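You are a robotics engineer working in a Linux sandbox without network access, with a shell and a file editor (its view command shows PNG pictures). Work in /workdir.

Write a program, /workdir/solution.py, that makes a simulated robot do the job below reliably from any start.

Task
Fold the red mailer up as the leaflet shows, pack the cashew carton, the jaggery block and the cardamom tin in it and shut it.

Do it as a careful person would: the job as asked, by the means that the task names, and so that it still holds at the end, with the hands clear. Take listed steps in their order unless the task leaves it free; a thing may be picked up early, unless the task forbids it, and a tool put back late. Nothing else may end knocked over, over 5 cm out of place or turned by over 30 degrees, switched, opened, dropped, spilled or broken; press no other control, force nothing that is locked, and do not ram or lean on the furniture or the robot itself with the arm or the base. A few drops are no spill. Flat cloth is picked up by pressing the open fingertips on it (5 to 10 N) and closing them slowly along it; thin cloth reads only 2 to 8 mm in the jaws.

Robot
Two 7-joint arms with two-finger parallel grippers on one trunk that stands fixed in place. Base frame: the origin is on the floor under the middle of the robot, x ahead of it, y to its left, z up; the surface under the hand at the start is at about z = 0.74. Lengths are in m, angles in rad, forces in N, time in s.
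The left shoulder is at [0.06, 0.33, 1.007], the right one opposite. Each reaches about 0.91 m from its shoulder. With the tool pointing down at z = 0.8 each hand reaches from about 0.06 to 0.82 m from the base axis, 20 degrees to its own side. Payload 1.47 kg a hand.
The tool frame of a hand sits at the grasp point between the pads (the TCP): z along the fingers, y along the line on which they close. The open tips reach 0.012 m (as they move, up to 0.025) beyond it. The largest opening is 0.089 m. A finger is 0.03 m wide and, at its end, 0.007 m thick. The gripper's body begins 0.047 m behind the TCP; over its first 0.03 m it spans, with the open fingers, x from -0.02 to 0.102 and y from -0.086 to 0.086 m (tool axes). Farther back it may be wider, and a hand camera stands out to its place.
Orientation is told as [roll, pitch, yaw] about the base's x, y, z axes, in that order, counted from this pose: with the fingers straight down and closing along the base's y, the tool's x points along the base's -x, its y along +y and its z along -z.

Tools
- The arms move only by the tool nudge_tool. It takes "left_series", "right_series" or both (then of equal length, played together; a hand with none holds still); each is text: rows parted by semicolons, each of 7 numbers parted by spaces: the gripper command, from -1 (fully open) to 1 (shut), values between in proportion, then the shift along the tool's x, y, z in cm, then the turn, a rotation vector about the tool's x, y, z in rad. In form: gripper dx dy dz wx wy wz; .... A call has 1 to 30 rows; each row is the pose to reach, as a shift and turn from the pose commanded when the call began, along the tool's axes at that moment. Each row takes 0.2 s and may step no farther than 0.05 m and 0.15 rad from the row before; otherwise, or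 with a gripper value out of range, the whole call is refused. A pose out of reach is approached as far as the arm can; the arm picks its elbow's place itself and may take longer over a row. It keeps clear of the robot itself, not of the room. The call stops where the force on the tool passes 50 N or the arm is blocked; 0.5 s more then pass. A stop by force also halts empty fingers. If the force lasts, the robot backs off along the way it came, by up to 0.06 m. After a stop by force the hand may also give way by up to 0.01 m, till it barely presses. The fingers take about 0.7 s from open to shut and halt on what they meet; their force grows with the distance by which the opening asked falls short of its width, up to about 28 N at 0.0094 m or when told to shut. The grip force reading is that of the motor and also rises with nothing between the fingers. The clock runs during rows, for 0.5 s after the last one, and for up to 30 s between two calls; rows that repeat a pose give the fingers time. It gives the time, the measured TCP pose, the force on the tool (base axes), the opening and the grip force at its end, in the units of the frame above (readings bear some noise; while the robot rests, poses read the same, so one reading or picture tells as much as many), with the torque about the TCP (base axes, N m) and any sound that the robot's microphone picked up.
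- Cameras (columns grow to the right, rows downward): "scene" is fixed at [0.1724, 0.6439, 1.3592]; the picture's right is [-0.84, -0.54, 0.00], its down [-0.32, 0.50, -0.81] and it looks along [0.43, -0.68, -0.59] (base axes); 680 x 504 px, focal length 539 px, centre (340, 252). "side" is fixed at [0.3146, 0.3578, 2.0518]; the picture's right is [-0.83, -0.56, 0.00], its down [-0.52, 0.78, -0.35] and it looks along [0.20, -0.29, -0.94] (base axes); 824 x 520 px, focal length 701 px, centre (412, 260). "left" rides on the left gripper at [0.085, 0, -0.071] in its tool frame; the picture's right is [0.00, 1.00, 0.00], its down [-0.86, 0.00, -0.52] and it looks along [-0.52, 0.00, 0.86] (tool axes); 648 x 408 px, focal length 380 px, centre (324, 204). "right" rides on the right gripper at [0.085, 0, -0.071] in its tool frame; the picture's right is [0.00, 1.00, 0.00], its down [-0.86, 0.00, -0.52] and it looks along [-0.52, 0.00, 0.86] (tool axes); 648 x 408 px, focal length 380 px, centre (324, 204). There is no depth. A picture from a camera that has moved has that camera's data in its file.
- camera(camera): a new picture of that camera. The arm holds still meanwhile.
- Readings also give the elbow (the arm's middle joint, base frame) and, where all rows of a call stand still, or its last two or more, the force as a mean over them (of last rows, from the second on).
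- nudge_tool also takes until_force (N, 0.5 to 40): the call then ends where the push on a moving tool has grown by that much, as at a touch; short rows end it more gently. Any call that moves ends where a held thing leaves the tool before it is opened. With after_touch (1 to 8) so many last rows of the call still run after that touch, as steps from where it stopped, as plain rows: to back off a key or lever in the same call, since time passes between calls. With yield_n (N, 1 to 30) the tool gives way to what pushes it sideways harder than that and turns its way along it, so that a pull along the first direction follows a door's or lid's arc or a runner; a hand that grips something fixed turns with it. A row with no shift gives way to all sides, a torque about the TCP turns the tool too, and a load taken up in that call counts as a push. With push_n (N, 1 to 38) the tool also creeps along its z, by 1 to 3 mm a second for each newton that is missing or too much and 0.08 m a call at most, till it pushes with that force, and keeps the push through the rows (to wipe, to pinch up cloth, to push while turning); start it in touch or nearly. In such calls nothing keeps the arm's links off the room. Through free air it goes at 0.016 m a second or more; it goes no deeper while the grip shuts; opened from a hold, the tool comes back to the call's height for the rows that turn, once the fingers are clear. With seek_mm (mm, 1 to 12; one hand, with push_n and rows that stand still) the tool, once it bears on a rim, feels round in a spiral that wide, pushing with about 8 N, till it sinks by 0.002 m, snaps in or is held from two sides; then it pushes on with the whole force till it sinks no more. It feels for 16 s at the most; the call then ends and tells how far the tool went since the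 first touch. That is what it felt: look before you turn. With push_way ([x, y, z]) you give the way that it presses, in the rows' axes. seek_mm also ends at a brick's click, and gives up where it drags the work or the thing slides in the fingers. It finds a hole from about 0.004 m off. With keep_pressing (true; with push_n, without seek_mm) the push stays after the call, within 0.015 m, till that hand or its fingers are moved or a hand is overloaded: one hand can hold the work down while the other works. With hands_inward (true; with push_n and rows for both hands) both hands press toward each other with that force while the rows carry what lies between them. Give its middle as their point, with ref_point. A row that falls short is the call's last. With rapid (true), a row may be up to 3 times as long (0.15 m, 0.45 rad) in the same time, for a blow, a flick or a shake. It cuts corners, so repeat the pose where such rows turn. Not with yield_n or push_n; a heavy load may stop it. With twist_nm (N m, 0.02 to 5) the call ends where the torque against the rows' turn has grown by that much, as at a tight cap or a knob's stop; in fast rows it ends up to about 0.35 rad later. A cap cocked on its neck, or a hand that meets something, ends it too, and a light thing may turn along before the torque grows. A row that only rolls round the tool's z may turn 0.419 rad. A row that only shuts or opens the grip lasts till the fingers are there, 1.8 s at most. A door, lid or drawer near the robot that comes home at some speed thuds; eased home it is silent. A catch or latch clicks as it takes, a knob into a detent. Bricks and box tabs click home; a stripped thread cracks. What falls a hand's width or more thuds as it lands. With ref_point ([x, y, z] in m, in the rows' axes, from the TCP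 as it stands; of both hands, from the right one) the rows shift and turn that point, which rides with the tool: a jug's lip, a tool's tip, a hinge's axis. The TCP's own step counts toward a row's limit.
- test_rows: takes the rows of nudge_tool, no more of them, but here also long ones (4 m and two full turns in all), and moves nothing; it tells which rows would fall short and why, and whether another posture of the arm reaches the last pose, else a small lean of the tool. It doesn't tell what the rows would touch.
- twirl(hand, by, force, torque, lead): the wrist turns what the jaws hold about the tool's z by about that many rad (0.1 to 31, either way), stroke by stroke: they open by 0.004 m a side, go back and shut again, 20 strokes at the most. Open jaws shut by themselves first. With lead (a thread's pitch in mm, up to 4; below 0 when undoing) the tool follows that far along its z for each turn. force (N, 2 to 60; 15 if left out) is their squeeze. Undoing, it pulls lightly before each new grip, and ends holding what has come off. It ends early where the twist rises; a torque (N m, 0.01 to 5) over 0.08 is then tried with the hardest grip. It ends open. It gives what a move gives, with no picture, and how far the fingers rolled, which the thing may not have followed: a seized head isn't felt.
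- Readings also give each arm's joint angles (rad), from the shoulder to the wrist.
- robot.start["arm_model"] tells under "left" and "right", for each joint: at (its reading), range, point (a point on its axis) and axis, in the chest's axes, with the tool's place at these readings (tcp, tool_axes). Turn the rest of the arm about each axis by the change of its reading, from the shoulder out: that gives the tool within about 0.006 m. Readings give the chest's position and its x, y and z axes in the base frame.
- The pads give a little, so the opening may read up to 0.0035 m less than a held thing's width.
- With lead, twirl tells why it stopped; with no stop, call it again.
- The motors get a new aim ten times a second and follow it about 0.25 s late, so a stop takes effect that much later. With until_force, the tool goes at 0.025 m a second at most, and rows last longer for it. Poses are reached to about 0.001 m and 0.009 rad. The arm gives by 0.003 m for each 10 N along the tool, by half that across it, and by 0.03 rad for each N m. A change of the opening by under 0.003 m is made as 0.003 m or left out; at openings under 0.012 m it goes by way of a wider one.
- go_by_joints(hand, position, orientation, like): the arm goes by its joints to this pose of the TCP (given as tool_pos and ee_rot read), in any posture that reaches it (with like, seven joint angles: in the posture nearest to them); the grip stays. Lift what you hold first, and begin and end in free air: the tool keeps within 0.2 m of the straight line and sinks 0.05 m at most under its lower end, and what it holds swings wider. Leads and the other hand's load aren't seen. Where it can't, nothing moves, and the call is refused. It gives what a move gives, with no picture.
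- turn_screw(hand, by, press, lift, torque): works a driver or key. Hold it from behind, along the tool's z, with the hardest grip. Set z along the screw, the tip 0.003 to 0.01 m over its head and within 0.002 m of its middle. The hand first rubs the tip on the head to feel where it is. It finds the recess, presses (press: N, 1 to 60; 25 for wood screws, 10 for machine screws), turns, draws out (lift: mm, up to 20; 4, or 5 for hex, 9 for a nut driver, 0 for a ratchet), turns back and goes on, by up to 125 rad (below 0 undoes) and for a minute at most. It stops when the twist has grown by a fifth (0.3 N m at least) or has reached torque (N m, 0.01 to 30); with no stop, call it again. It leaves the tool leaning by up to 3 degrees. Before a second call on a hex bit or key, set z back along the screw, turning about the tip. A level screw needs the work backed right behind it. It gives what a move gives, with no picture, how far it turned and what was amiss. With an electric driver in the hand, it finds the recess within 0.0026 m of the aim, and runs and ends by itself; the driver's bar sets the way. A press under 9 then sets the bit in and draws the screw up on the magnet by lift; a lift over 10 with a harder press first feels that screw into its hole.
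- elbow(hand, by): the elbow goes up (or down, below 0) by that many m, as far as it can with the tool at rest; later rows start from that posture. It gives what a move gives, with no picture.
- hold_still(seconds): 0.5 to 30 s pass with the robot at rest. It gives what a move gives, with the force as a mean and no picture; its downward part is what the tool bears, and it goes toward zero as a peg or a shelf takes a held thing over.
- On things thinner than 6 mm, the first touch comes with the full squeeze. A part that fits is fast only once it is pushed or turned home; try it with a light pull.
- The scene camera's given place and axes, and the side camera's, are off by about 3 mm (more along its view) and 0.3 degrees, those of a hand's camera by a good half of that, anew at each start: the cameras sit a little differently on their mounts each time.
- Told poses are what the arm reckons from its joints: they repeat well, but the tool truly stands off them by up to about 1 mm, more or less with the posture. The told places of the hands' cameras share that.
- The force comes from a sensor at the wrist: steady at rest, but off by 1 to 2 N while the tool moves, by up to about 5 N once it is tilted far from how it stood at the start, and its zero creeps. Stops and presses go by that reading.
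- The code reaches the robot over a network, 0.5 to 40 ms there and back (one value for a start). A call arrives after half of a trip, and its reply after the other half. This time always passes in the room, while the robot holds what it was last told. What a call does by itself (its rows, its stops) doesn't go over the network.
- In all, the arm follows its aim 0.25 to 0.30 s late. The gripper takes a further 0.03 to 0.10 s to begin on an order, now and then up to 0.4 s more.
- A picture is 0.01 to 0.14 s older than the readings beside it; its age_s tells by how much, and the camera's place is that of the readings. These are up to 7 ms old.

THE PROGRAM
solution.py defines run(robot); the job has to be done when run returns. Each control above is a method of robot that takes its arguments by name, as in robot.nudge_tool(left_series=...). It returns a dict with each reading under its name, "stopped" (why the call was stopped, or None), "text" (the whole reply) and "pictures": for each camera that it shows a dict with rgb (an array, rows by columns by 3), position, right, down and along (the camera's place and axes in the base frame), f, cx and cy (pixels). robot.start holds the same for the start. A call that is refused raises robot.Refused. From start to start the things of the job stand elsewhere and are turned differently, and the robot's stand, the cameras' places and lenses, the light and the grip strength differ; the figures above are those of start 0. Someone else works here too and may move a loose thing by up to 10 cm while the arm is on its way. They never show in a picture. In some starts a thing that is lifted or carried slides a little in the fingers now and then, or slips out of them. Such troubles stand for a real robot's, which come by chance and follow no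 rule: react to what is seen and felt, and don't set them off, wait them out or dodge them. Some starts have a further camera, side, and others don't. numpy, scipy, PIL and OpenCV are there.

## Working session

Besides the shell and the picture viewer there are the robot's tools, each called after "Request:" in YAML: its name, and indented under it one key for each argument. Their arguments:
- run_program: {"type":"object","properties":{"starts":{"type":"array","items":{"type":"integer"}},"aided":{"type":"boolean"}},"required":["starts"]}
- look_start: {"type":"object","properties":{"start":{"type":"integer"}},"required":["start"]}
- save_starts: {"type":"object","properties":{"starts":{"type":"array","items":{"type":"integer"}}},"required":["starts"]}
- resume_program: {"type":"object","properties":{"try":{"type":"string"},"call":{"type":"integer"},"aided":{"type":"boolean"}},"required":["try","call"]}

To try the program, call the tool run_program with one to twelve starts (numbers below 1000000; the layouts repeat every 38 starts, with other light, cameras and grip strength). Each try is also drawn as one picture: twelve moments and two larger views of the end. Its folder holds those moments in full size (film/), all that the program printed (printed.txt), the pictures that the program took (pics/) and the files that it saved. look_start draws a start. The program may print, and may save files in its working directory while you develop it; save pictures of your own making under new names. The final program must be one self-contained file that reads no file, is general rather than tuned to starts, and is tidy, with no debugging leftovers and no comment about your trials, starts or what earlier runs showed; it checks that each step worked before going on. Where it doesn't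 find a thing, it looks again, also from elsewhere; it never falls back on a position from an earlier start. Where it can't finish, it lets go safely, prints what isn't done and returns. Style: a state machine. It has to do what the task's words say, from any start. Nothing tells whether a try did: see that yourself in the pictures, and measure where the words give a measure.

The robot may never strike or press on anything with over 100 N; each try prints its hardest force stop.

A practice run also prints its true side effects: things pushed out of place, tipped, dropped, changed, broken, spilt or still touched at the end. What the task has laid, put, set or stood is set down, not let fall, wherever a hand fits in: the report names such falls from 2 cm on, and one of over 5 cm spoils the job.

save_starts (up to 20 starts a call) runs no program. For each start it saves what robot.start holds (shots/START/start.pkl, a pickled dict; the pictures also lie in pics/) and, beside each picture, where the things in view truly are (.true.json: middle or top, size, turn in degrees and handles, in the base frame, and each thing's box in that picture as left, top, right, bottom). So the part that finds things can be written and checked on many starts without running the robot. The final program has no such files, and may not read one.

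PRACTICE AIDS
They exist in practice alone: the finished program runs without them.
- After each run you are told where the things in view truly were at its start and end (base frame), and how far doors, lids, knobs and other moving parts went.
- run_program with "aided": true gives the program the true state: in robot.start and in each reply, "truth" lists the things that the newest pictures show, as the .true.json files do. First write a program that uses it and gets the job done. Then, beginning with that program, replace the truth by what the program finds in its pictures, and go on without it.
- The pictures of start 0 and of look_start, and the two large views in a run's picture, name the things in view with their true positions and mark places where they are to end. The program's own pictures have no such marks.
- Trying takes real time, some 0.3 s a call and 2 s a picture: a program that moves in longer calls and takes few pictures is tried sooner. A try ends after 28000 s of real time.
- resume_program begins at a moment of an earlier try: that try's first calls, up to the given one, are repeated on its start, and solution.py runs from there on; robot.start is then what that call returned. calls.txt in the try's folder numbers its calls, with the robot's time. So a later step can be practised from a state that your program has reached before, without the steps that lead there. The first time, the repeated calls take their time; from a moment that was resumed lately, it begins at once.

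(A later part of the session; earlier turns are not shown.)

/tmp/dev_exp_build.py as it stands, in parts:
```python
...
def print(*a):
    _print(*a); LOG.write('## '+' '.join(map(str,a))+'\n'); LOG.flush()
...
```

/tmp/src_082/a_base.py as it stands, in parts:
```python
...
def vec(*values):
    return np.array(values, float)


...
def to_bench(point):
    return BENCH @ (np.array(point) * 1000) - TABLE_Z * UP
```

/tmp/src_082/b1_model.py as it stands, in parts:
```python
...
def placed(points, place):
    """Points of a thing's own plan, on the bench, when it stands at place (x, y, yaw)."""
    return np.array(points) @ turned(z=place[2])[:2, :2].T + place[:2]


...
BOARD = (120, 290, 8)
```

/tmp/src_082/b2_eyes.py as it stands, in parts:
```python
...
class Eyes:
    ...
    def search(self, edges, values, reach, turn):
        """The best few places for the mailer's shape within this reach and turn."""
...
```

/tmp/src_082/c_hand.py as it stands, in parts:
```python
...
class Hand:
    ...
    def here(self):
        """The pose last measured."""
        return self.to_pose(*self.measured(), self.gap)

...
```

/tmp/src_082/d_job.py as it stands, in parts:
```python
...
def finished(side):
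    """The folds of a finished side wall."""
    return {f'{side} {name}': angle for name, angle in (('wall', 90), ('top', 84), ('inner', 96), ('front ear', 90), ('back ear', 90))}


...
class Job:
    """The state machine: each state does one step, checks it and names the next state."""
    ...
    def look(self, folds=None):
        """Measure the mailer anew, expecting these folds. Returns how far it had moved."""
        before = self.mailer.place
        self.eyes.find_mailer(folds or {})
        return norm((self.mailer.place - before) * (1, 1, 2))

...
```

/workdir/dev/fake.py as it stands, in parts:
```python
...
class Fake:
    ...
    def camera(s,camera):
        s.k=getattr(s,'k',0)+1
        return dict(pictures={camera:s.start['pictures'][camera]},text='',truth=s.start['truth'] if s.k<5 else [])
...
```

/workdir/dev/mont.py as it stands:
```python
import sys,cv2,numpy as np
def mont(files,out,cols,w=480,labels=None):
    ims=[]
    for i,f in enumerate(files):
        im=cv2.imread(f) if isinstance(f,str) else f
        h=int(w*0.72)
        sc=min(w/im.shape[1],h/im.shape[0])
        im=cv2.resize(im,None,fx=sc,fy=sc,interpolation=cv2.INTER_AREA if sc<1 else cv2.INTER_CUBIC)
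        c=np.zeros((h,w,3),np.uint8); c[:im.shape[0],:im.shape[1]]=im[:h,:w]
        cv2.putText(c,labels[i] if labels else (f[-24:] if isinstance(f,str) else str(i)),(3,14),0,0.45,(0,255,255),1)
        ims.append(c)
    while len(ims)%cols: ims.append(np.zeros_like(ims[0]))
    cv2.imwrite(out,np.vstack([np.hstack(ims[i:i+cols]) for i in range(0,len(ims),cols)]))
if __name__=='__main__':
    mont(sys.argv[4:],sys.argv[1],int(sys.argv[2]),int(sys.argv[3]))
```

```bash
cd /workdir && cat src/c_hand.py
```

```text
# ---------------------------------------------------------------- the hands

def overhang(gap):
    """How far the fingertips reach beyond the TCP."""
    return np.interp(gap, [0, 22, 33, 45, 56, 67, 78, 89], [24.5, 24.9, 24.4, 23.5, 21.8, 19.4, 16.3, 12.3])


def pose(x=0.0, y=0.0, z=0.0, roll=0.0, out=0.0, away=0.0, gap=0.0):
    """A hand's pose: the middle of its fingertips, its roll, its lean and its opening.

    At roll 0 the camera is on the robot's side, at 90 toward the other hand, at 180 on
    the far side and at 270 on the outside. The wrist leans by `out` and `away`.
    """
    return vec(x, y, z, roll, out, away, gap)


def station(roll, gap=0.0):
    """Beside the mailer, where a hand can turn freely."""
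    return pose(225, -40, 150, roll, gap=gap)


def opened(p, gap):
    return pose(*p[:6], gap)


def attitude(p):
    """The directions of a right hand's camera, closing line and fingers, as columns."""
    return turned(-p[5], p[4]) @ turned(z=-90 - p[3]) @ np.diag([1, -1, -1])


def drawn_back(p, distance):
    return p + pose(*-distance * attitude(p)[:, 2])


def dip(p):
    """How far the lowest corner of the fingertips lies under their middle."""
    return np.abs(attitude(p)[2, :2]) @ vec(PAD_WIDTH / 2, p[6] / 2 + PAD_THICKNESS)


def hand_points(p):
    """Points on the fingers, the linkage and the camera of a hand."""
    half = p[6] / 2
    levels = [(0, -15, 15, 0), (0, -15, 15, half + PAD_THICKNESS), (46, -15, 15, half + 19),
              (62, -20, 20, 50 + 0.8 * half), (85, -20, 102, 25), (120, -58, 102, 35)]
    points = [(x, y, -height) for height, *ends, side in levels for x in np.linspace(*ends, 4) for y in (-side, side)]
    return p[:3] + points @ attitude(p).T


class Hand:
    """One arm, moved in the mailer's frame, mirrored so that +x is always its own side."""

    def __init__(self, robot, name, mailer, readings):
        self.robot, self.name, self.mailer, self.readings = robot, name, mailer, readings
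        self.sign = 1 if name == 'right' else -1
        self.shoulder = to_bench(SHOULDER * vec(1, -self.sign, 1))
        self.settle()
        self.gap = self.opening()
        self.pressing = self.pinching = self.loaded = False
        self.clicks = 0

    def measured(self):
        axes = Rotation.from_euler('xyz', self.readings[self.name + '_ee_rot']).as_matrix()
        return to_bench(self.readings[self.name + '_tool_pos']), BENCH @ axes @ TOOL_DOWN

    def opening(self):
        return 1000 * self.readings[self.name + '_gripper_width']

    def joints(self):
        return self.readings[self.name + '_joint angles']

    def frame(self):
        return turned(z=self.mailer.yaw) @ np.diag([self.sign, 1, 1])

    def local(self, point):
        return self.frame().T @ (point - self.mailer.origin)

    def force(self):
        return self.frame().T @ BENCH @ self.readings[self.name + '_wrist_force']

    def to_tool(self, p):
        axes = self.frame() @ attitude(p) @ np.diag([1, self.sign, 1])
        return self.mailer.origin + self.frame() @ p[:3] - axes[:, 2] * overhang(p[6]), axes

    def to_pose(self, tcp, axes, gap):
        camera, _, down = (self.frame().T @ axes).T
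        lean = np.arctan2(np.hypot(*down[:2]), -down[2])
        out, away = np.degrees(-down[:2] / np.sinc(lean / np.pi))
        camera = turned(away, -out) @ camera
        least = self.sign * self.mailer.yaw - 45
        roll = (-90 - np.degrees(np.arctan2(camera[1], camera[0])) - least) % 360 + least
        return pose(*self.local(tcp + axes[:, 2] * overhang(gap)), roll, out, away, gap)

    def aim(self):
        """The pose last commanded."""
        return self.to_pose(self.tcp, self.axes, self.gap)

    def here(self):
        """The pose last measured."""
        return self.to_pose(*self.measured(), self.gap)

    def settle(self):
        """Count further moves from the measured pose; for a hand that bears no load."""
        self.tcp, self.axes = self.measured()

    def reaches(self, p):
        tcp, axes = self.to_tool(p)
        return norm(tcp - WRIST * axes[:, 2] - self.shoulder) < REACH

    def leaned(self, p, way=None):
        """The pose p, leaning toward the shoulder, or that way, as much as the arm needs to reach it."""
        way = (self.local(self.shoulder) - p[:3])[:2] if way is None else way
        choices = [p + pose(out=way[0], away=way[1]) * lean / norm(way) for lean in range(31)]
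        return next(filter(self.reaches, choices), choices[-1])

    def on_bench(self, x, y, z, roll=0.0, gap=0.0):
        """An upright pose given in the (mirrored) bench frame."""
        return pose(*self.local(vec(self.sign * x, y, z)), roll + self.sign * self.mailer.yaw, gap=gap)

    def rows(self, poses, step):
        rows, last = [], self.aim()
        for p in poses:
            change = p - last
            turn = np.degrees(Rotation.from_matrix(attitude(last).T @ attitude(last + change / 10)).magnitude()) * 10
            turn = max(turn, norm(change[3:6]))
            count = int(max(norm(change[:3]) / step, turn / 7.8, abs(change[6]) / 30) * 0.999) + 1
            rows += [last + change * (i + 1) / count for i in range(count)]
            last = p
        return rows

    def series(self, rows):
        lines = []
        for row in rows:
            tcp, axes = self.to_tool(row)
            turn = Rotation.from_matrix(self.axes.T @ axes).as_rotvec()
            grip = np.clip(1 - 2 * row[6] / FULL_GAP, -1, 1)
            lines.append(' '.join(f'{v:.4f}' for v in (grip, *self.axes.T @ (tcp - self.tcp) / 10, *turn)))
        return '; '.join(lines)

    def move(self, *poses, **options):
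        return drive({self: poses}, **options)

    def shift(self, x=0.0, y=0.0, z=0.0, **options):
        return self.move(self.aim() + pose(x, y, z), **options)

    def push(self, force, *poses):
        """Go through the poses while pushing with this force, and keep pushing afterwards."""
        way = self.axes.T @ self.frame() @ force
        self.move(*poses, push_n=float(norm(way)), push_way=(way / norm(way)).tolist(), keep_pressing=True)
        self.follow_creep()
        self.pressing = True

    def follow_creep(self):
        """A pushing tool moves its own aim."""
        self.tcp = self.measured()[0] - self.frame() @ self.give(self.force())

    def give(self, force):
        """How far the command has to lead the tool for it to push with this force."""
        radial = self.frame().T @ (self.tcp - self.shoulder) * vec(1, 1, 0)
        radial /= norm(radial)
        return vec(0.64, 0.64, 0.5) * force + 0.27 * (radial * force[2] + UP * (radial @ force))

    def touch(self, depth, force=2.5):
        """Feel downward; tells whether something was met."""
        return self.shift(z=-depth, step=2.5, until_force=force)

    def wait(self, seconds):
        self.readings.update(self.robot.hold_still(seconds=seconds))

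    def hold_down(self, p, force):
        """Press on the card that lies flat under p, less hard with a stretched arm, and keep pressing."""
        force = min(force, SHOULDER_MOMENT / norm((self.local(self.shoulder) - p[:3])[:2]))
        self.move(pose(*p[:2], dip(p) + CARD + 4, *p[3:]), step=15)
        check(self.touch(12, 3) and self.here()[2] < dip(p) + CARD + 4, 'the hand does not rest on flat card')
        start, lead = self.aim(), pose(*self.give(-force * UP)[:2])
        try:
            self.push(-force * UP, *[start + lead * min(1, i / 6) for i in range(1, 9)])
        except Stopped:
            check(force > 30, 'the arm cannot hold the card down')
            self.let_up()
            self.hold_down(p, force - 2)

    def let_up(self):
        self.follow_creep()
        self.move(self.here(), self.here() + pose(z=16), step=10)

    def pinch(self, p):
        """Take an upright wall between the fingers from above."""
        self.move(opened(p, 40), p, p, p, step=15)
        self.pinching = True

    def holds_load(self):
        return self.loaded and self.opening() > self.gap + 1.5

    def release(self, distance=70):
        """Open a little and draw back along the fingers."""
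        p = opened(self.aim(), min(self.opening() + 20, FULL_GAP))
        self.pinching = self.loaded = False
        self.move(p, p, drawn_back(p, distance), step=25)

    def carry(self, places):
        """Slide the mailer, which this hand pinches, through the places (x, y and yaw on the bench)."""
        grip, start, tools = self.aim(), self.mailer.place.copy(), []
        for place in places:
            self.mailer.place = place
            tools.append(self.to_tool(grip))
        self.mailer.place = start
        self.move(*[self.to_pose(*tool, 0) for tool in tools], step=15)
        self.mailer.place = places[-1]

    def rearrange(self, p):
        """Go to p by the joints, into the posture with the elbow up."""
        tcp, axes = self.to_tool(p)
        offset = tcp - self.shoulder
        bearing, far = np.arctan2(-self.sign * offset[0], offset[1]), (norm(offset[:2]) - 420) / 250
        twist = np.radians(p[3] - self.sign * self.mailer.yaw - 180) + bearing
        like = [bearing, 0.7 * far, 0, 2.1 - far, 0, 1.2, twist]
        self.readings.update(self.robot.go_by_joints(
            hand=self.name, position=(BENCH.T @ (tcp + TABLE_Z * UP) / 1000).tolist(),
            orientation=Rotation.from_matrix(BENCH.T @ axes @ TOOL_DOWN).as_euler('xyz').tolist(),
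            like=np.clip(like, -3, 3).tolist()))
        self.settle()

    def home(self):
        return self.on_bench(290, 380, 270, 180, self.gap)

    def is_twisted(self):
        """Whether the elbow is down or the wrist turned over."""
        joints = self.joints()
        return abs(joints[2]) > 1.4 or abs(joints[4]) > 2.3 or joints[5] < 0

    def untwist(self):
        """From above the work: leave a twisted posture."""
        if self.is_twisted():
            self.rearrange(self.home())

    def park(self, roll, gap=0.0):
        """Go beside the mailer and turn to this roll there."""
        self.move(pose(*station(roll)[:3], *self.aim()[3:]))
        self.untwist()
        self.move(station(roll, gap))


def drive(paths, step=40.0, **options):
    """Lead each hand through its poses, all at once. Tells whether a touch (until_force) ended it."""
    rows = {hand: hand.rows(poses, step) for hand, poses in paths.items()}
    total = max(map(len, rows.values()))
    rows = {hand: path + path[-1:] * (total - len(path)) for hand, path in rows.items()}
    first, begin = next(iter(paths)), 0
    while begin < total:
        end = min(total, begin + 30)
        while any(norm((row - path[begin])[3:6]) > 140 for path in rows.values() for row in path[begin:end]):
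            end -= 1
        reply = first.robot.nudge_tool(
            **{hand.name + '_series': hand.series(path[begin:end]) for hand, path in rows.items()}, **options)
        first.readings.update(reply)
        stop = re.search(r'stopped in row (\d+).*', reply['text'])
        if stop:
            end = begin + int(stop[1])
        for hand, path in rows.items():
            (hand.tcp, hand.axes), hand.gap = hand.to_tool(path[end - 1]), path[end - 1][6]
            hand.clicks += ''.join(re.findall(r'heard:.*', reply['text'])).count('click')
            hand.pressing = False
            if reply['stopped']:
                hand.settle()
            elif hand.name + ' hand out of reach' in reply['text'] and 'push_n' not in options:
                short = norm(hand.here() - hand.aim())
                hand.settle()
                check(short < 10, f'the {hand.name} hand cannot get there')
        if reply['stopped']:
            if 'as much as was asked' in reply['text']:
                return True
            if 'left the tool' not in reply['text']:
                raise Stopped(reply['stopped'])
            check(not first.loaded, 'what the hand held slipped out')
            end = max(end - 1, begin + 1)
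        begin = end
    for hand in paths:
        if not options and not hand.pinching and norm(hand.force()) < 1.2 and norm(hand.here() - hand.aim()) > 2:
            hand.settle()
    return False
```

```bash
cd /workdir && P=runs/082_start31835/pics; python3 dev/mont.py /tmp/m.png 3 560 $P/240_left.png $P/242_scene.png $P/243_side.png $P/269_left.png $P/271_scene.png $P/272_side.png $P/306_left.png $P/308_scene.png $P/309_side.png $P/335_left.png $P/337_scene.png $P/338_side.png; cat dev/mk.py; ls dev
```

```text
# usage: mk.py [final] [true] [stop=STATE] [from=runs/NNN/stateN.pkl]
import sys,os,re,glob
os.chdir('/workdir')
A=dict((a.split('=')+[1])[:2] for a in sys.argv[1:])
src=''.join(open(f).read() for f in sorted(glob.glob('src/*.py')))
out=src if 'final' not in A else ''.join(l for l in src.splitlines(True) if '#DEV' not in l)
if 'final' not in A:
    kept=open(A['from'],'rb').read() if 'from' in A else None
    n0=int(re.findall(r'state(\d+)',A['from'])[0]) if kept else 0
    n0=int(A.get('n0',n0))
    out+=f"\nN0={n0}; TRUE={'true' in A}; STOP={A.get('stop')!r}; KEPT={kept!r}\nSOURCE={' '.join(re.findall('''return '[a-z_]+' '''.strip(),src))!r}\n"+open('dev/aid.py').read()+(open(A['exp']).read() if 'exp' in A else '')
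open('solution.py','w').write(out); compile(out,'s','exec'); print(len(src.splitlines()),'lines')
aid.py
am.pkl
blank.png
cal.py
comp.py
e1.py
e10.py
e11.py
e2.py
e3.py
e4.py
e5.py
e6.py
e7.py
e8.py
e9.py
ed.py
ends.py
exp_truth.py
fake.py
geo.py
ik.py
ik2.py
lg.sh
lib0.py
mk.py
mk.sh
mont.py
old_a.py
old_aid.py
old_c.py
rect.py
split.py
st.py
summ.py
tabs.py
top.py
vis.py
visg.py
x1.py
x2.py
x3.py
x4.py
```

View /tmp/m.png

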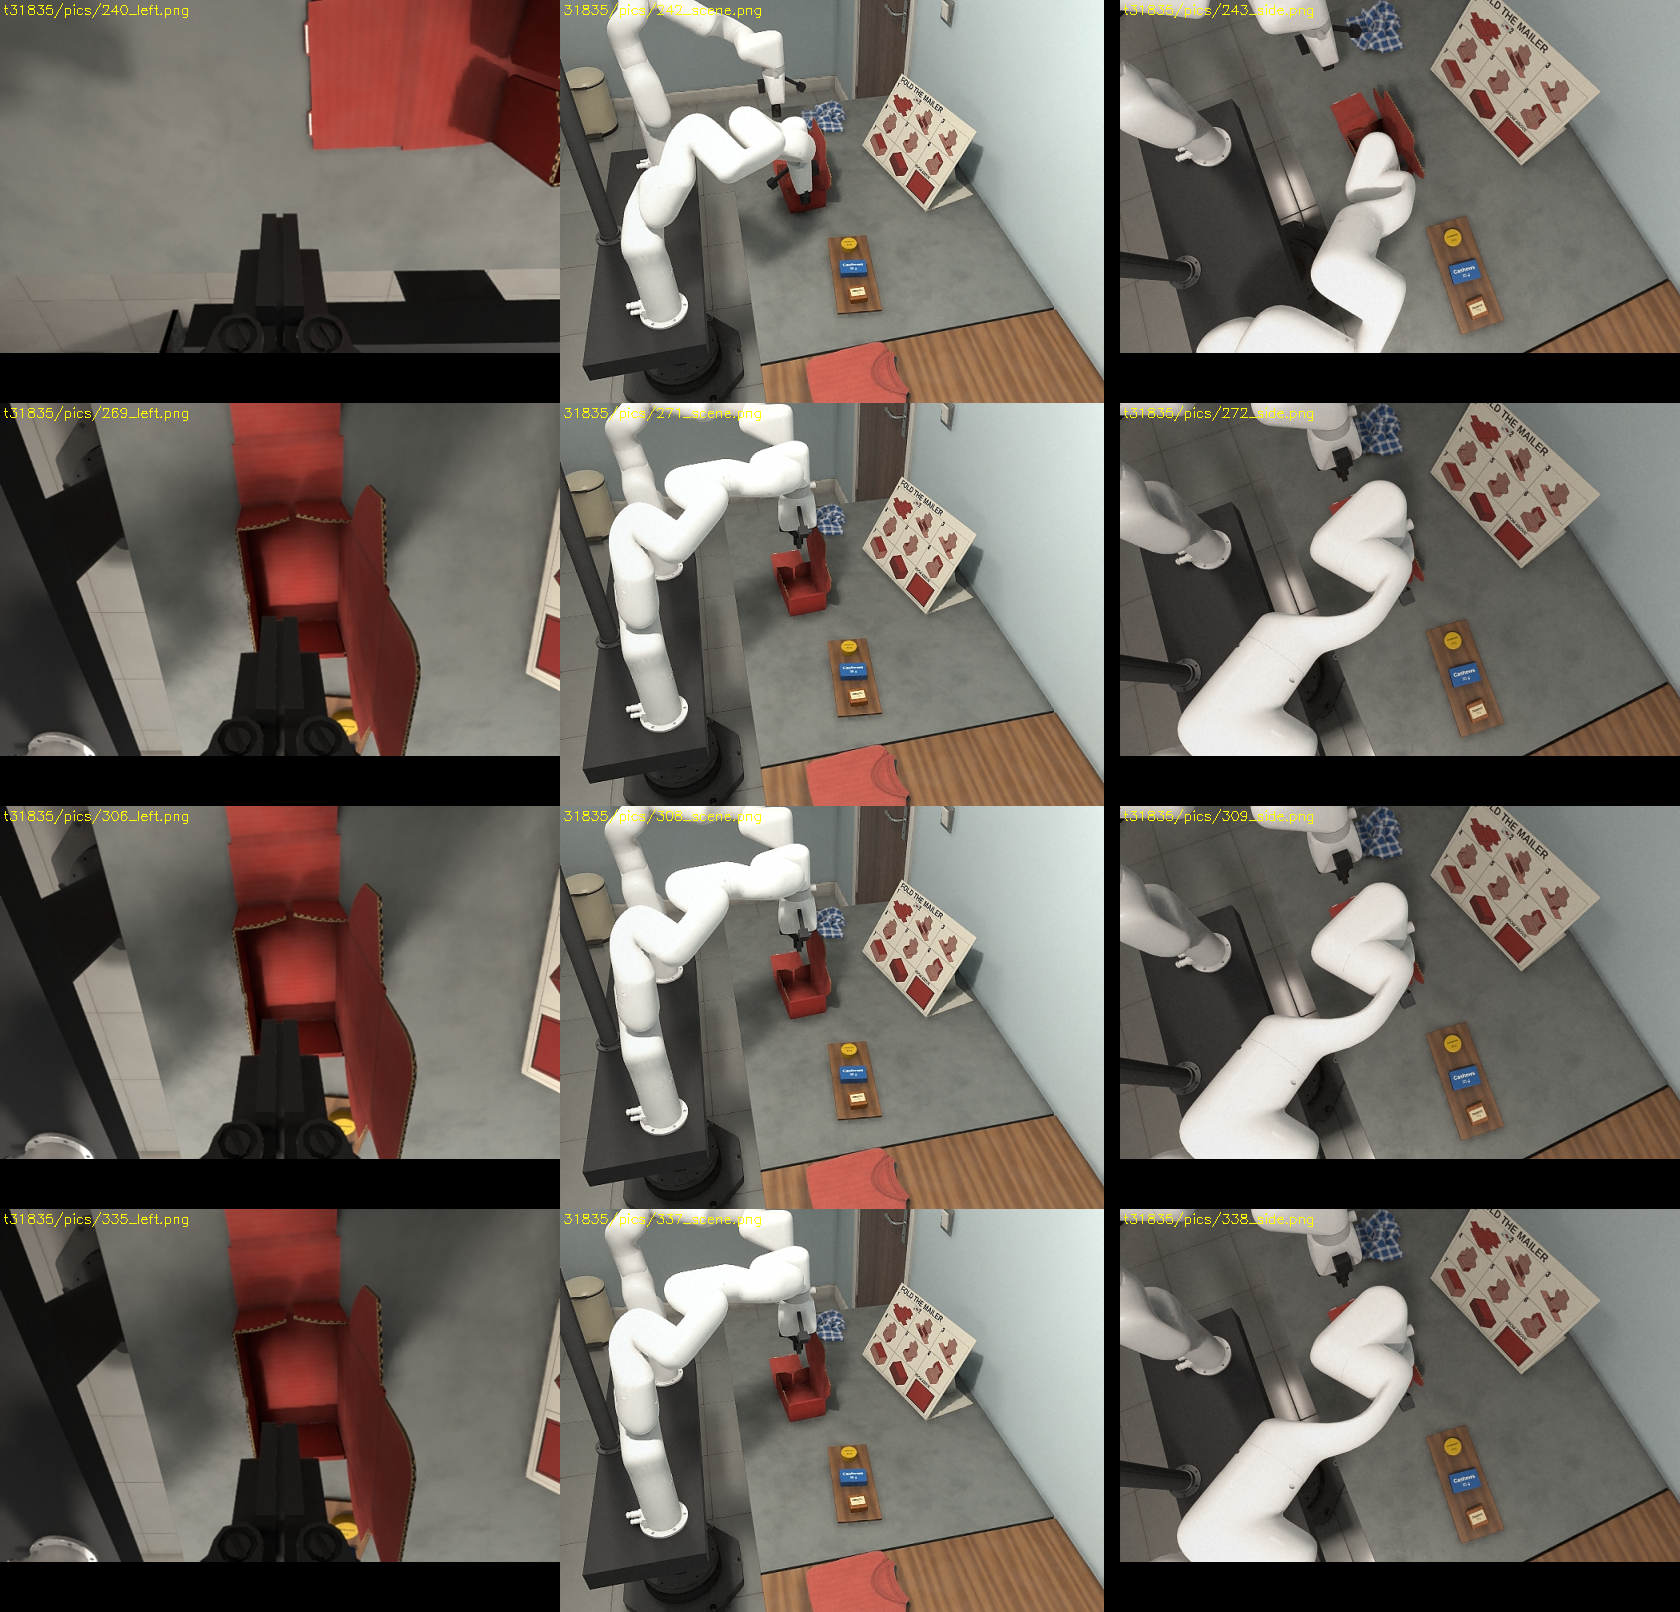

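```bash
cd /workdir && cat dev/aid.py; cat > /tmp/e2.py <<'EOF'

_run=Job.run
def _from_truth(self,state):
    spy=self.robot
    for c in ('left','right','scene'): spy.camera(camera=c)
    self.mailer.place=spy.P.copy()
    self.mailer.folds.update({**finished('right'),'front':88,'back':88}); self.mailer.folds.update(spy.A)
    b=spy.T['goods board']; corners=np.array([(-1,-1),(1,-1),(1,1),(-1,1)])*BOARD[:2]/2
    self.board=np.float32(placed(corners,vec(*to_bench(b['centre'])[:2],b['yaw']+90)))
    if self.right.here()[2]<70: self.right.pinching=True; self.right.gap=0
    self.look()
    return _run(self,'close_left_wall')
Job.run=_from_truth
EOF
python3 dev/mk.py stop=pack n0=213 exp=/tmp/e2.py; cat dev/lg.sh
```

```text
# ======== development only
import pickle, sys
np.set_printoptions(precision=2,suppress=True,linewidth=200)
TN={'front':'front wall','back':'back wall','lid':'lid','tuck':'tuck flap'}
SH={'front':'F','back':'B','lid':'L','tuck':'K'}
for sd in ('left','right'):
    for a,b,c in (('front ear','front ear','fe'),('back ear','back ear','be'),('wall','outer wall','O'),('top','wall top','T'),('inner','inner wall','I'),('wing','lid wing','W')):
        TN[f'{sd} {a}']=f'{sd} {b}'; SH[f'{sd} {a}']=sd[0]+c
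LOG=open('log.txt','w')
class Spy:
    def __init__(s,robot):
        s.r=robot; s.start=dict(robot.start); s.Refused=robot.Refused; s.n=N0; s.T={}; s.now=robot.start.get('time_s') or 0; s.note(robot.start); s.job=None; s.said={}; s.A={}; s.P=None
        if 'left_tool_pos' not in s.start: s.start.update(s.hold_still(seconds=0.5))
    def note(s,rep):
        s.now=rep.get('time_s') or s.now
        for x in rep.get('truth') or []: s.T[x['name']]=dict(x,t=s.n)
    def __getattr__(s,k):
        f=getattr(s.r,k)
        def g(**kw):
            s.n+=1; rep=f(**kw); s.note(rep)
            if s.job is None: return rep
            fr=sys._getframe(1); where=[]
            while fr:
                if fr.f_code.co_name not in ('run','move','drive','<module>','shift','<lambda>','g') and fr.f_code.co_filename==g.__code__.co_filename: where.append(f'{fr.f_code.co_name}')
                fr=fr.f_back
            o=f'[{s.n}] {s.now:.0f}s '+'<'.join(where[:2])+' '
            p=s.place(); s.P=s.P if p is None else p; s.A.update(s.angles())
            if k=='camera':
                pic=dict(rep['pictures'][kw['camera']]); del pic['rgb']
                pickle.dump(dict(pic=pic,cam=kw['camera'],place=s.P,folds=dict(s.A),T=dict(s.T),where=where,belief=(s.job.mailer.place,dict(s.job.mailer.folds)),look=getattr(s,'look_id',None) if 'look_id' in s.__dict__ else None),open(f'cam{s.n:04d}.pkl','wb')); o+=kw['camera']+' '
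            else:
                s.job.left.readings.update(rep)
                for h in s.job.hands:
                    if h.name+'_series' in kw or kw.get('hand')==h.name:
                        g0=h.gap; h.gap=h.opening(); q=h.here(); h.gap=g0
                        o+=f"{h.name[0]}{np.round(q[:3],1)}{np.round(q[3:6]).astype(int)} F{np.round(h.force(),1)} w{h.opening():.1f} q{np.round(h.readings[h.name+'_joint angles'],1)} "
                extra=[l for l in rep['text'].split('\n') if not l.startswith(('left_','right_','left joints allow','right joints allow','time_s','chest','stops so far'))]
                o+=' '.join('TOUCH' if 'as much as was asked' in e else 'LEFTTOOL' if 'left the tool' in e else '!!'+e[:200] for e in extra)+' '
            if p is not None:
                d=turned(z=s.job.mailer.yaw).T@(p-s.job.mailer.place); o+=f"m{np.round(d).astype(int)} "
                if s.fresh('red mailer') and s.T['red mailer']['tilt']: o+=f"tilt{s.T['red mailer']['tilt']} "
            for n in GOODS:
                if s.fresh(n) and s.P is not None:
                    q=turned(z=s.P[2]).T@(to_bench(s.T[n]['centre'])-vec(*s.P[:2],0))
                    if norm(q[:2])<110 and q[2]<60 and norm(q-s.said.get(n,0))>1.5: o+=f"{n[:3]}{np.round(q).astype(int)}{(s.T[n]['yaw']+135-s.P[2])%90-45:.0f} "; s.said[n]=q
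            for n,a in s.A.items():
                if abs(a-s.said.get(n,0))>=2.5: o+=f"{SH[n]}={a:.0f} "; s.said[n]=a
            LOG.write(' '.join(o.split()).replace('[ ','[').replace(' ]',']')+'\n'); LOG.flush()
            return rep
        return g
    def fresh(s,n): return n in s.T and s.T[n]['t']>=s.n
    def place(s):
        T=s.T
        L={'red mailer right outer wall':(93.3,0),'red mailer left outer wall':(-93.3,0),'red mailer front wall':(0,-59),'red mailer back wall':(0,59),'red mailer':(0,0)}
        ns=[n for n in L if s.fresh(n)]
        if len(ns)<2: return None
        A=np.array([L[n] for n in ns]); B=np.array([to_bench(T[n].get('pivot',T[n]['centre']))[:2] for n in ns])
        A0=A-A.mean(0);B0=B-B.mean(0)
        yaw=np.degrees(np.arctan2((A0[:,0]*B0[:,1]-A0[:,1]*B0[:,0]).sum(),(A0*B0).sum()))
        return vec(*(B.mean(0)-turned(z=yaw)[:2,:2]@A.mean(0)),yaw)
    def angles(s):
        A={n:s.T['red mailer '+t]['now'] for n,t in TN.items() if s.fresh('red mailer '+t)}
        if s.P is None: return A
        def loc(n): return turned(z=s.P[2]).T@(to_bench(s.T['red mailer '+TN[n]]['pivot'])-vec(*s.P[:2],0))
        for n,kids,ax,sg,h in (('back',('lid','left back ear','right back ear'),1,1,59),('front',('left front ear','right front ear'),1,-1,59),('left wall',('left top',),0,-1,93.3),('right wall',('right top',),0,1,93.3)):
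            for k in kids:
                if n not in A and k in A: q=loc(k); A[n]=np.degrees(np.arctan2(q[2]-1.4,sg*q[ax]-h))
        return A
_print=print
def print(*a):
    _print(*a); LOG.write('## '+' '.join(map(str,a))+'\n'); LOG.flush()
def run(robot):
    spy=Spy(robot); job=Job(spy); spy.job=job
    E=job.eyes; fm,fg,vw=E.find_mailer,E.find_good,E.views
    def views(*a):
        spy.look_id=(spy.n,); return vw(*a)
    def find_mailer(folds,*a):
        n=spy.look_id[0] if a else spy.n; M=job.mailer; b=M.place.copy()
        pickle.dump(dict(folds=dict(folds),args=a[1:],belief=(b,dict(M.folds)),mounts=E.mounts,certainty=E.certainty),open(f'look{n:04d}.pkl','wb'))
        try: fm(folds,*a)
        finally:
            o=f"  look{n} s{E.score:.0f} at{np.round(M.place).astype(int)} d{np.round(turned(z=M.yaw).T@(M.place-b),1)} "+' '.join(f"{SH.get(k,'b')}{M.folds[k]:.0f}"+(f"/{spy.A[k]:.0f}" if k in spy.A and abs(spy.A[k]-M.folds[k])>3 else '') for k in dict.fromkeys(('front','back','lid',*folds)))
            if spy.P is not None: o+=f" e{np.round(turned(z=M.yaw).T@(M.place-spy.P),1)}"
            LOG.write('  '+' '.join(o.split())+'\n')
    def find_good(name,near,views):
        p=fg(name,near,views); t=spy.T.get(name)
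        o=f"good{spy.look_id[0]} {name[:3]} "+('None' if p is None else f"{np.round(job.right.local(p[:3]),1)} {p[3]-job.mailer.yaw:.0f}"+(f" e{np.round(p[:3]-to_bench(t['centre']),1)}" if t else ''))
        LOG.write('  '+' '.join(o.split())+'\n'); return p
    E.views,E.find_mailer,E.find_good=views,find_mailer,find_good
    def wrap(name):
        f=getattr(job,name)
        def g():
            LOG.write(f'## >> {name} [{spy.n}] {spy.now:.0f}s\n')
            keep={h.name:{k:v for k,v in vars(h).items() if k not in('robot','mailer','readings')} for h in job.hands}
            keep.update(state=name,mailer=vars(job.mailer),job={k:v for k,v in vars(job).items() if k not in ('robot','mailer','eyes','hands','left','right') and not callable(v)},eyes={k:v for k,v in vars(job.eyes).items() if k not in('robot','mailer','edges') and not callable(v)},A=spy.A)
            pickle.dump(keep,open(f'state{spy.n}.pkl','wb'))
            if name==STOP: return 'done'
            return f()
        setattr(job,name,g)
    for name in STATES: wrap(name)
    state='survey'
    if KEPT:
        keep=pickle.loads(KEPT); state=keep['state']; vars(job.mailer).update(keep['mailer']); vars(job).update(keep['job']); vars(job.eyes).update(keep['eyes']); spy.A=keep['A']; spy.said=dict(spy.A)
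        for h in job.hands: vars(h).update(keep[h.name])
    job.run(state)
    if spy.A: print('end',' '.join(f'{SH[n]}={a:.0f}' for n,a in spy.A.items()))
1568 lines
#!/bin/bash
# lg.sh RUN START from to [width]
grep -v "^\[[0-9]*\] [0-9]*s find_" /workdir/runs/$1_start$2/log.txt | awk -v a=$3 -v b=$4 '{ if (match($0,/^\[[0-9]+\]/)) n=substr($0,2,RLENGTH-2)+0; if (n>=a && n<=b) print }' | sed -e "$([ -z "$Q" ] && echo 's/ q\[[^]]*\]//g' || echo 's/zzz//')" -e 's/ m\[0 0 0\]//' -e 's/out of reach, approached as far as the arm can/OOR/' -e 's/ (1 is at the shoulder)//' | cut -c1-${5:-260}
```

Request:
resume_program:
  try: "082_start31835"
  call: 213
  aided: true

```text
start 31835: the program crashed; ended at 452 s after 3 calls; force stops 0; side effects: parcel right side is still touched; parcel right inner is still touched; picture: runs/083_start31835/film.png
truly, at the start (base frame, m): red mailer middle [0.503, 0.101, 0.741], turned -62.0 degrees; cashew carton middle [0.587, -0.309, 0.758], turned -10.0 degrees; red mailer inside top [0.507, 0.103, 0.743], turned -62.0 degrees; jaggery block middle [0.576, -0.404, 0.758], turned -3.0 degrees; cardamom tin middle [0.599, -0.215, 0.758], turned -7.0 degrees; red mailer front wall middle [0.421, 0.058, 0.741], turned to 0.0 degrees (shut 90.0, open 0.0); red mailer left front ear middle [0.368, 0.161, 0.741], turned to -0.0 degrees (shut 90.0, open 0.0); red mailer left outer wall middle [0.444, 0.214, 0.741], turned to -0.0 degrees (shut 90.0, open 0.0); red mailer left wall top middle [0.426, 0.247, 0.741], turned to 0.0 degrees (shut 90.0, open 0.0); red mailer back wall middle [0.586, 0.144, 0.741], turned to -0.0 degrees (shut 90.0, open 0.0); red mailer left back ear middle [0.53, 0.247, 0.741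], turned to 0.0 degrees (shut 90.0, open 0.0); red mailer left inner wall middle [0.409, 0.28, 0.741], turned to 0.0 degrees (shut 90.0, open 0.0); red mailer right front ear middle [0.476, -0.045, 0.741], turned to -0.0 degrees (shut 90.0, open 0.0); red mailer right outer wall middle [0.562, -0.012, 0.741], turned to -0.0 degrees (shut 90.0, open 0.0); red mailer right back ear middle [0.638, 0.041, 0.741], turned to 0.0 degrees (shut 90.0, open 0.0); red mailer right wall top middle [0.58, -0.045, 0.741], turned to 0.0 degrees (shut 90.0, open 0.0)
truly, at the end (base frame, m): red mailer middle [0.507, 0.081, 0.742], turned -86.0 degrees; cashew carton middle [0.587, -0.309, 0.758], turned -10.0 degrees; red mailer inside top [0.511, 0.082, 0.743], turned -86.0 degrees; jaggery block middle [0.576, -0.404, 0.758], turned -3.0 degrees; cardamom tin middle [0.599, -0.215, 0.758], turned -7.0 degrees; red mailer right wall top middle [0.513, -0.008, 0.81], turned to 86.2 degrees (shut 90.0, open 0.0); red mailer right inner wall middle [0.513, -0.005, 0.776], turned to 94.2 degrees (shut 90.0, open 0.0); red mailer right outer wall middle [0.513, -0.012, 0.776], turned to 89.9 degrees (shut 90.0, open 0.0); red mailer right front ear middle [0.481, -0.011, 0.774], turned to 89.6 degrees (shut 90.0, open 0.0); red mailer right lid wing middle [0.577, -0.021, 0.867], turned to -0.1 degrees (shut 90.0, open 0.0); red mailer front wall middle [0.448, 0.077, 0.775], turned to 90.9 degrees (shut 90.0, open 0.0); red mailer back wall middle [0.566, 0.086, 0.776], turned to 89.0 degrees (shut 90.0, open 0.0); red mailer lid middle [0.569, 0.086, 0.867], turned to -1.4 degrees (shut 90.0, open 0.0); red mailer left lid wing middle [0.561, 0.193, 0.867], turned to 0.2 degrees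 (shut 90.0, open 0.0); red mailer left inner wall middle [0.492, 0.282, 0.742], turned to 0.0 degrees (shut 90.0, open 0.0); red mailer left front ear middle [0.468, 0.169, 0.774], turned to 88.2 degrees (shut 90.0, open 0.0)
truly, parts that move: red mailer front wall turns from 90 (shut) to 0 (open) degrees: 0 at the start, 0 to 138.4 on the way, 90.9 at the end; red mailer left front ear turns from 90 (shut) to 0 (open) degrees: -0 at the start, -7.1 to 153.3 on the way, 88.2 at the end; red mailer left outer wall turns from 90 (shut) to 0 (open) degrees: -0 at the start, -0 to 0.2 on the way, 0 at the end; red mailer left wall top turns from 90 (shut) to 0 (open) degrees: 0 at the start, 0 to 0 on the way, -0 at the end; red mailer back wall turns from 90 (shut) to 0 (open) degrees: -0 at the start, -0 to 89.4 on the way, 89 at the end; red mailer left back ear turns from 90 (shut) to 0 (open) degrees: 0 at the start, -8.3 to 149 on the way, 84.5 at the end; red mailer left inner wall turns from 90 (shut) to 0 (open) degrees: 0 at the start, 0 to 0 on the way, 0 at the end; red mailer right front ear turns from 90 (shut) to 0 (open) degrees: -0 at the start, -7.1 to 153.2 on the way, 89.6 at the end
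Traceback (most recent call last):
  File "solution.py", line 1677, in run
    job.run(state)
    ~~~~~~~^^^^^^^
  File "solution.py", line 1686, in _from_truth
    b=spy.T['goods board']; corners=np.array([(-1,-1),(1,-1),(1,1),(-1,1)])*BOARD[:2]/2
      ~~~~~^^^^^^^^^^^^^^^
KeyError: 'goods board'
```

```bash
cd /workdir && sed -i '/goods board/d;/self.board=/d' /tmp/e2.py && python3 dev/mk.py stop=pack n0=213 exp=/tmp/e2.py
```

```text
1568 lines
```

Request:
resume_program:
  try: "082_start31835"
  call: 213
  aided: true

```text
start 31835: the program ran to its end; ended at 521 s after 43 calls; force stops 0; side effects: none; picture: runs/084_start31835/film.png
truly, at the start (base frame, m): red mailer middle [0.503, 0.101, 0.741], turned -62.0 degrees; cashew carton middle [0.587, -0.309, 0.758], turned -10.0 degrees; red mailer inside top [0.507, 0.103, 0.743], turned -62.0 degrees; jaggery block middle [0.576, -0.404, 0.758], turned -3.0 degrees; cardamom tin middle [0.599, -0.215, 0.758], turned -7.0 degrees; red mailer front wall middle [0.421, 0.058, 0.741], turned to 0.0 degrees (shut 90.0, open 0.0); red mailer left front ear middle [0.368, 0.161, 0.741], turned to -0.0 degrees (shut 90.0, open 0.0); red mailer left outer wall middle [0.444, 0.214, 0.741], turned to -0.0 degrees (shut 90.0, open 0.0); red mailer left wall top middle [0.426, 0.247, 0.741], turned to 0.0 degrees (shut 90.0, open 0.0); red mailer back wall middle [0.586, 0.144, 0.741], turned to -0.0 degrees (shut 90.0, open 0.0); red mailer left back ear middle [0.53, 0.247, 0.741], turned to 0.0 degrees (shut 90.0, open 0.0); red mailer left inner wall middle [0.409, 0.28, 0.741], turned to 0.0 degrees (shut 90.0, open 0.0); red mailer right front ear middle [0.476, -0.045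, 0.741], turned to -0.0 degrees (shut 90.0, open 0.0); red mailer right outer wall middle [0.562, -0.012, 0.741], turned to -0.0 degrees (shut 90.0, open 0.0); red mailer right back ear middle [0.638, 0.041, 0.741], turned to 0.0 degrees (shut 90.0, open 0.0); red mailer right wall top middle [0.58, -0.045, 0.741], turned to 0.0 degrees (shut 90.0, open 0.0)
truly, at the end (base frame, m): red mailer middle [0.507, 0.082, 0.741], turned -86.0 degrees; cashew carton middle [0.587, -0.309, 0.758], turned -10.0 degrees; red mailer inside top [0.511, 0.082, 0.743], turned -86.0 degrees; jaggery block middle [0.576, -0.404, 0.758], turned -3.0 degrees; cardamom tin middle [0.599, -0.215, 0.758], turned -7.0 degrees; red mailer left lid wing middle [0.56, 0.193, 0.867], turned to 0.2 degrees (shut 90.0, open 0.0); red mailer right lid wing middle [0.576, -0.021, 0.867], turned to -0.1 degrees (shut 90.0, open 0.0); red mailer tuck flap middle [0.572, 0.086, 0.955], turned to -0.2 degrees (shut 90.0, open 0.0); red mailer left wall top middle [0.5, 0.172, 0.81], turned to 87.0 degrees (shut 90.0, open 0.0); red mailer right wall top middle [0.513, -0.008, 0.81], turned to 84.5 degrees (shut 90.0, open 0.0); red mailer lid middle [0.568, 0.086, 0.867], turned to -1.3 degrees (shut 90.0, open 0.0); red mailer left front ear middle [0.468, 0.169, 0.774], turned to 89.5 degrees (shut 90.0, open 0.0); red mailer right front ear middle [0.481, -0.011, 0.774], turned to 89.5 degrees (shut 90.0, open 0.0); red mailer right inner wall middle [0.513, -0.005, 0.777], turned to 94.8 degrees (shut 90.0, open 0.0); red mailer left inner wall middle [0.5, 0.168, 0.776], turned to 92.4 degrees (shut 90.0, open 0.0); red mailer left outer wall middle [0.5, 0.175, 0.776], turned to 89.6 degrees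 (shut 90.0, open 0.0)
truly, parts that move: red mailer front wall turns from 90 (shut) to 0 (open) degrees: 0 at the start, 0 to 90.9 on the way, 90.8 at the end; red mailer left front ear turns from 90 (shut) to 0 (open) degrees: -0 at the start, -0 to 90.1 on the way, 89.5 at the end; red mailer left outer wall turns from 90 (shut) to 0 (open) degrees: -0 at the start, -0 to 90.5 on the way, 89.6 at the end; red mailer left wall top turns from 90 (shut) to 0 (open) degrees: 0 at the start, -1.4 to 88 on the way, 87 at the end; red mailer back wall turns from 90 (shut) to 0 (open) degrees: -0 at the start, -0 to 89.2 on the way, 89.2 at the end; red mailer left back ear turns from 90 (shut) to 0 (open) degrees: 0 at the start, 0 to 90.1 on the way, 89.5 at the end; red mailer left inner wall turns from 90 (shut) to 0 (open) degrees: 0 at the start, 0 to 138.6 on the way, 92.4 at the end; red mailer right front ear turns from 90 (shut) to 0 (open) degrees: -0 at the start, -0 to 90 on the way, 89.5 at the end
The mailer is folded, packed and shut.
end F=91 B=90 L=-1 lfe=90 lI=92 lW=0 rfe=90 rO=89 rT=84 rI=95 rW=-0 lO=90 lT=87 lbe=90 K=-0
```

```bash
cd /workdir && ls runs | tail -2; dev/lg.sh 084 31835 213 270 200
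```

```text
083_start31835
084_start31835
[214] 452s _from_truth left m[-81 507 4] F=91 B=89 lfe=88 rfe=90 rO=90 rT=86 rI=94
[215] 452s _from_truth right m[-81 507 4]
[216] 452s _from_truth scene m[-81 507 4]
[217] 452s views<views left
[218] 452s views<views right
[219] 452s views<views scene
[220] 452s views<views side
  look216 s146 at[-81 506 4] d[ 0.5 -0.3 0.1] F91 B90 L-2 e[ 0.5 -0.3 0.1]
## >> close_left_wall [220] 452s
[221] 457s park<raise_strip l[225.5 -40.4 149.3][175 0 0] F[-0.8 -0.7 0.] w0.0 m[-1 0 0]
[222] 460s park<raise_strip l[225. -40.6 149.3][90 0 0] F[-0.6 -0.7 -0.1] w0.0 m[-1 0 0]
[223] 461s stroke<pry l[258. -0.2 14.3][90 0 0] F[-1. -0.6 -0.4] w0.0 m[-1 1 0]
[224] 462s stroke<pry l[257.9 -0.1 5.3][90 0 0] F[-1.1 -0.6 0.1] w0.0
[225] 464s touch<stroke l[257.8 -0.7 0.][90 0 0] F[-0.5 -0.4 -0.1] w0.0 TOUCH m[-1 0 0]
[226] 464s stroke<pry l[254.3 -0.6 0.1][90 0 0] F[-0.6 -0.6 0.1] w0.0 m[-1 0 0]
[227] 466s push<stroke l[243.5 0.2 0.2][91 -1 0] F[10. 0.2 1.3] w0.0 m[6 1 0]
[228] 469s push<stroke l[214.1 -0.7 50.4][90 0 0] F[1.7 -0.1 0.8] w0.0 m[2 1 0] lI=44 lO=4 lT=14
[229] 471s raise_strip<close_left_wall l[162. 0.5 50.6][90 0 0] F[1.4 -0.8 0.] w0.0 lI=96 lO=13 lbe=84
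[230] 472s raise_strip<close_left_wall l[239.6 -0. 85.5][90 0 0] F[-0.7 -0.5 0.] w0.0 m[-1 0 0] lI=46 lO=1 lT=3
[231] 476s raise_strip<close_left_wall l[191.6 -7.4 85.5][0 0 0] F[-0.5 -0.7 0.] w85.3
[232] 479s raise_strip<close_left_wall l[168.2 -7.9 30.4][0 0 0] F[0.9 -0.7 0.1] w2.7 lI=78 lO=4 lT=9
[233] 482s raise_strip<close_left_wall l[104.7 -8.2 100.4][0 0 -4] F[0.9 0.5 0.2] w3.1 m[0 1 0] tilt1 lI=10 lO=81 lT=-1 lbe=89
[234] 485s raise_strip<close_left_wall l[189.2 -59.5 170.6][0 0 0] F[-0.7 -0.3 0.3] w0.0 m[-1 0 0] lI=40 lO=37 lT=2
[235] 485s views<views left m[-1 0 0]
[236] 485s views<views right m[-1 0 0]
[237] 485s views<views scene m[-1 0 0]
[238] 485s views<views side m[-1 0 0]
  look234 s182 at[-81 506 4] d[-0.5 -0.1 0.2] F90 B91 L-3 lO40/37 lI40 e[ 0.5 -0.1 0.2]
[239] 495s roll_wall<close_left_wall l[78.8 14.4 65.5][0 0 -20] F[-0.6 -1. 1.9] w61.2 lI=98 lO=90 lT=13
[240] 498s roll_wall<close_left_wall l[77.3 14.6 19.6][0 0 -20] F[-2.3 -1.6 2.4] w38.4 m[-1 1 0] lI=138
[241] 500s roll_wall<close_left_wall l[79. 14.8 18.5][0 -1 -20] F[-1. -2.2 7.8] w33.3 m[-1 0 0] lT=16
[242] 501s roll_wall<close_left_wall l[83.2 15. 18.1][0 -1 -20] F[-0.5 -2.7 7.9] w24.5 m[-1 0 0] lI=132 lT=32
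[243] 503s roll_wall<close_left_wall l[88.9 15.4 17.5][0 0 -20] F[-1.7 0.8 3.3] w11.9 m[0 1 0] lI=125 lT=52
[244] 504s roll_wall<close_left_wall l[89.9 15.4 16.5][0 0 -20] F[0.4 -1.5 5.1] w9.2 m[0 1 0] lI=122 lT=58
[245] 506s press<press_tabs l[89.8 15.4 15.][0 0 -20] F[0.9 -1.5 19.7] w9.5 m[0 1 0] lI=109 lT=71
[246] 508s press<press_tabs l[89.8 15.2 13.4][0 0 -20] F[1.4 0.1 28.7] w9.5 !!heard: click, click m[0 1 0] lI=100 lT=81
[247] 510s press<press_tabs l[88. 14.7 12.5][0 0 -19] F[-0.4 -0.7 20.7] w13.3 m[0 1 0] lI=92 lT=88
[248] 514s wait<press_tabs m[0 1 0]
[249] 515s roll_wall<close_left_wall l[89.1 14.4 17.3][0 0 -20] F[-0.5 -0.3 0.] w13.3 m[-1 0 0]
[250] 518s roll_wall<close_left_wall l[89.3 -5.8 102.6][0 0 -20] F[-0.4 -0.8 -0.3] w36.0
[251] 519s release<close_left_wall r[90.5 -13.8 105.9][0 0 -5] F[0.9 0.3 -0.6] w29.6 m[-1 1 0]
[252] 520s close_left_wall<_from_truth l[99.2 -69.7 200.4][0 0 -8] F[-0.5 -0.5 -0.1] w0.0 r[100.1 -70. 200.][0 0 -8] F[0.7 0.1 -0.8] w0.0 m[-1 1 -1]
[253] 520s views<views left m[-1 1 -1]
[254] 520s views<views right m[-1 1 -1]
[255] 520s views<views scene m[-1 1 0]
[256] 520s views<views side m[-1 1 0]
  look252 s230 at[-81 506 4] d[ 0.6 -0.2 -0. ] F89 B90 L-2 lO88 e[ 1.3 -1.1 0.1]
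## >> pack [256] 520s
## The mailer is folded, packed and shut.
## end F=91 B=90 L=-1 lfe=90 lI=92 lW=0 rfe=90 rO=89 rT=84 rI=95 rW=-0 lO=90 lT=87 lbe=90 K=-0
```

```bash
cd /workdir && cat > /tmp/pry.py <<'EOF'
import glob,re,numpy as np
res={'front':[], 'strip':[]}
def F(l): return np.array([float(x) for x in re.search(r'F\[([^\]]*)\]',l)[1].split()])
def P(l): return np.array([float(x) for x in re.search(r' [lr]\[([^\]]*)\]',l)[1].split()])
for f in sorted(glob.glob('runs/0[4-8]*/log.txt')):
    L=[l for l in open(f) if ' F[' in l]
    free=None
    for i,l in enumerate(L):
        if 'stroke<pry' in l and P(l)[2]>12: free=F(l)
        if 'push<stroke' in l and free is not None and P(l)[2]>35:
            front=P(l)[1]<-50
            w=np.array([0,-1,0]) if front else np.array([1,0,0])
            m=re.search(r' F=(-?\d+)' if front else r'[lr]I=(-?\d+)',l)
            res['front' if front else 'strip'].append((F(l)@w,(F(l)-free)@w,int(m[1]) if m else -99,f[5:-8]))
            free=None
for k,v in res.items():
    ok=[x for x in v if x[2]>25]; bad=[x for x in v if -99<x[2]<=25]; un=[x for x in v if x[2]==-99]
    print(k,len(ok),'raw',np.percentile([x[0] for x in ok],[0,2,10,50,100]).round(1),'tared',np.percentile([x[1] for x in ok],[0,2,10,50,100]).round(1))
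    print(' slipped',[(round(a,1),round(b,1),c) for a,b,c,d in bad])
    print(' unknown',sorted((round(float(b),1)) for a,b,c,d in un))
EOF
python3 /tmp/pry.py | sed 's/np.float64//g'; grep -n "force()" src/*.py
```

```text
front 64 raw [ 2.8  3.2  5.8  7.1 11.6] tared [ 2.8  2.9  5.8  7.2 12. ]
 slipped [((0.1), (-0.1), 6), ((0.3), (0.1), 3), ((-0.2), (-0.5), 7), ((0.1), (0.1), 4), ((0.2), (0.0), 17), ((0.2), (0.1), 7), ((-0.2), (-0.3), 17), ((0.1), (0.1), 4), ((0.3), (0.3), 3), ((0.4), (0.5), 5), ((-0.1), (0.2), 7), ((0.0), (0.0), 8), ((0.0), (0.0), 5), ((0.2), (-0.1), 18), ((0.0), (0.1), 8), ((0.3), (0.1), 8), ((-0.1), (-0.1), 4), ((0.1), (0.2), 5)]
 unknown [-0.4, -0.4, -0.3, -0.3, -0.2, -0.2, -0.1, -0.1, -0.1, -0.1, -0.1, -0.1, -0.1, -0.1, 0.0, 0.0, 0.0, 0.0, 0.0, 0.0, 0.0, 0.1, 0.1, 0.1, 0.1, 0.1, 0.2, 0.2, 0.3, 0.3]
strip 116 raw [1.7 2.2 2.8 6.8 8.5] tared [2.1 2.5 3.  6.8 8.6]
 slipped []
 unknown []
src/c_hand.py:156:        self.tcp = self.measured()[0] - self.frame() @ self.give(self.force())
src/c_hand.py:280:        if not options and not hand.pinching and norm(hand.force()) < 1.2 and norm(hand.here() - hand.aim()) > 2:
src/d_job.py:45:            if hand.force() @ self.way > force / 2 or miss < -5:
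src/d_job.py:47:        check(abs(miss) < 9 and hand.force() @ self.way > force / 2, 'the edge is not where it was seen')
src/d_job.py:54:            if self.hand.force() @ self.way > 1.6:
src/d_job.py:193:        for hand in sorted(self.hands, key=lambda hand: hand.force()[2] + 20 * (hand.pinching and hand is self.right)):
src/d_job.py:396:        check(hand.force()[2] < 8, 'the fingers did not get astride the wall')
src/d_job.py:432:                    stiffness = max(stiffness * max(hand.force()[2] / force, 0.8), 0.5)
src/d_job.py:704:        check(all(norm(hand.force()) < 12 for hand in self.hands), 'a wing is caught on its wall')
```

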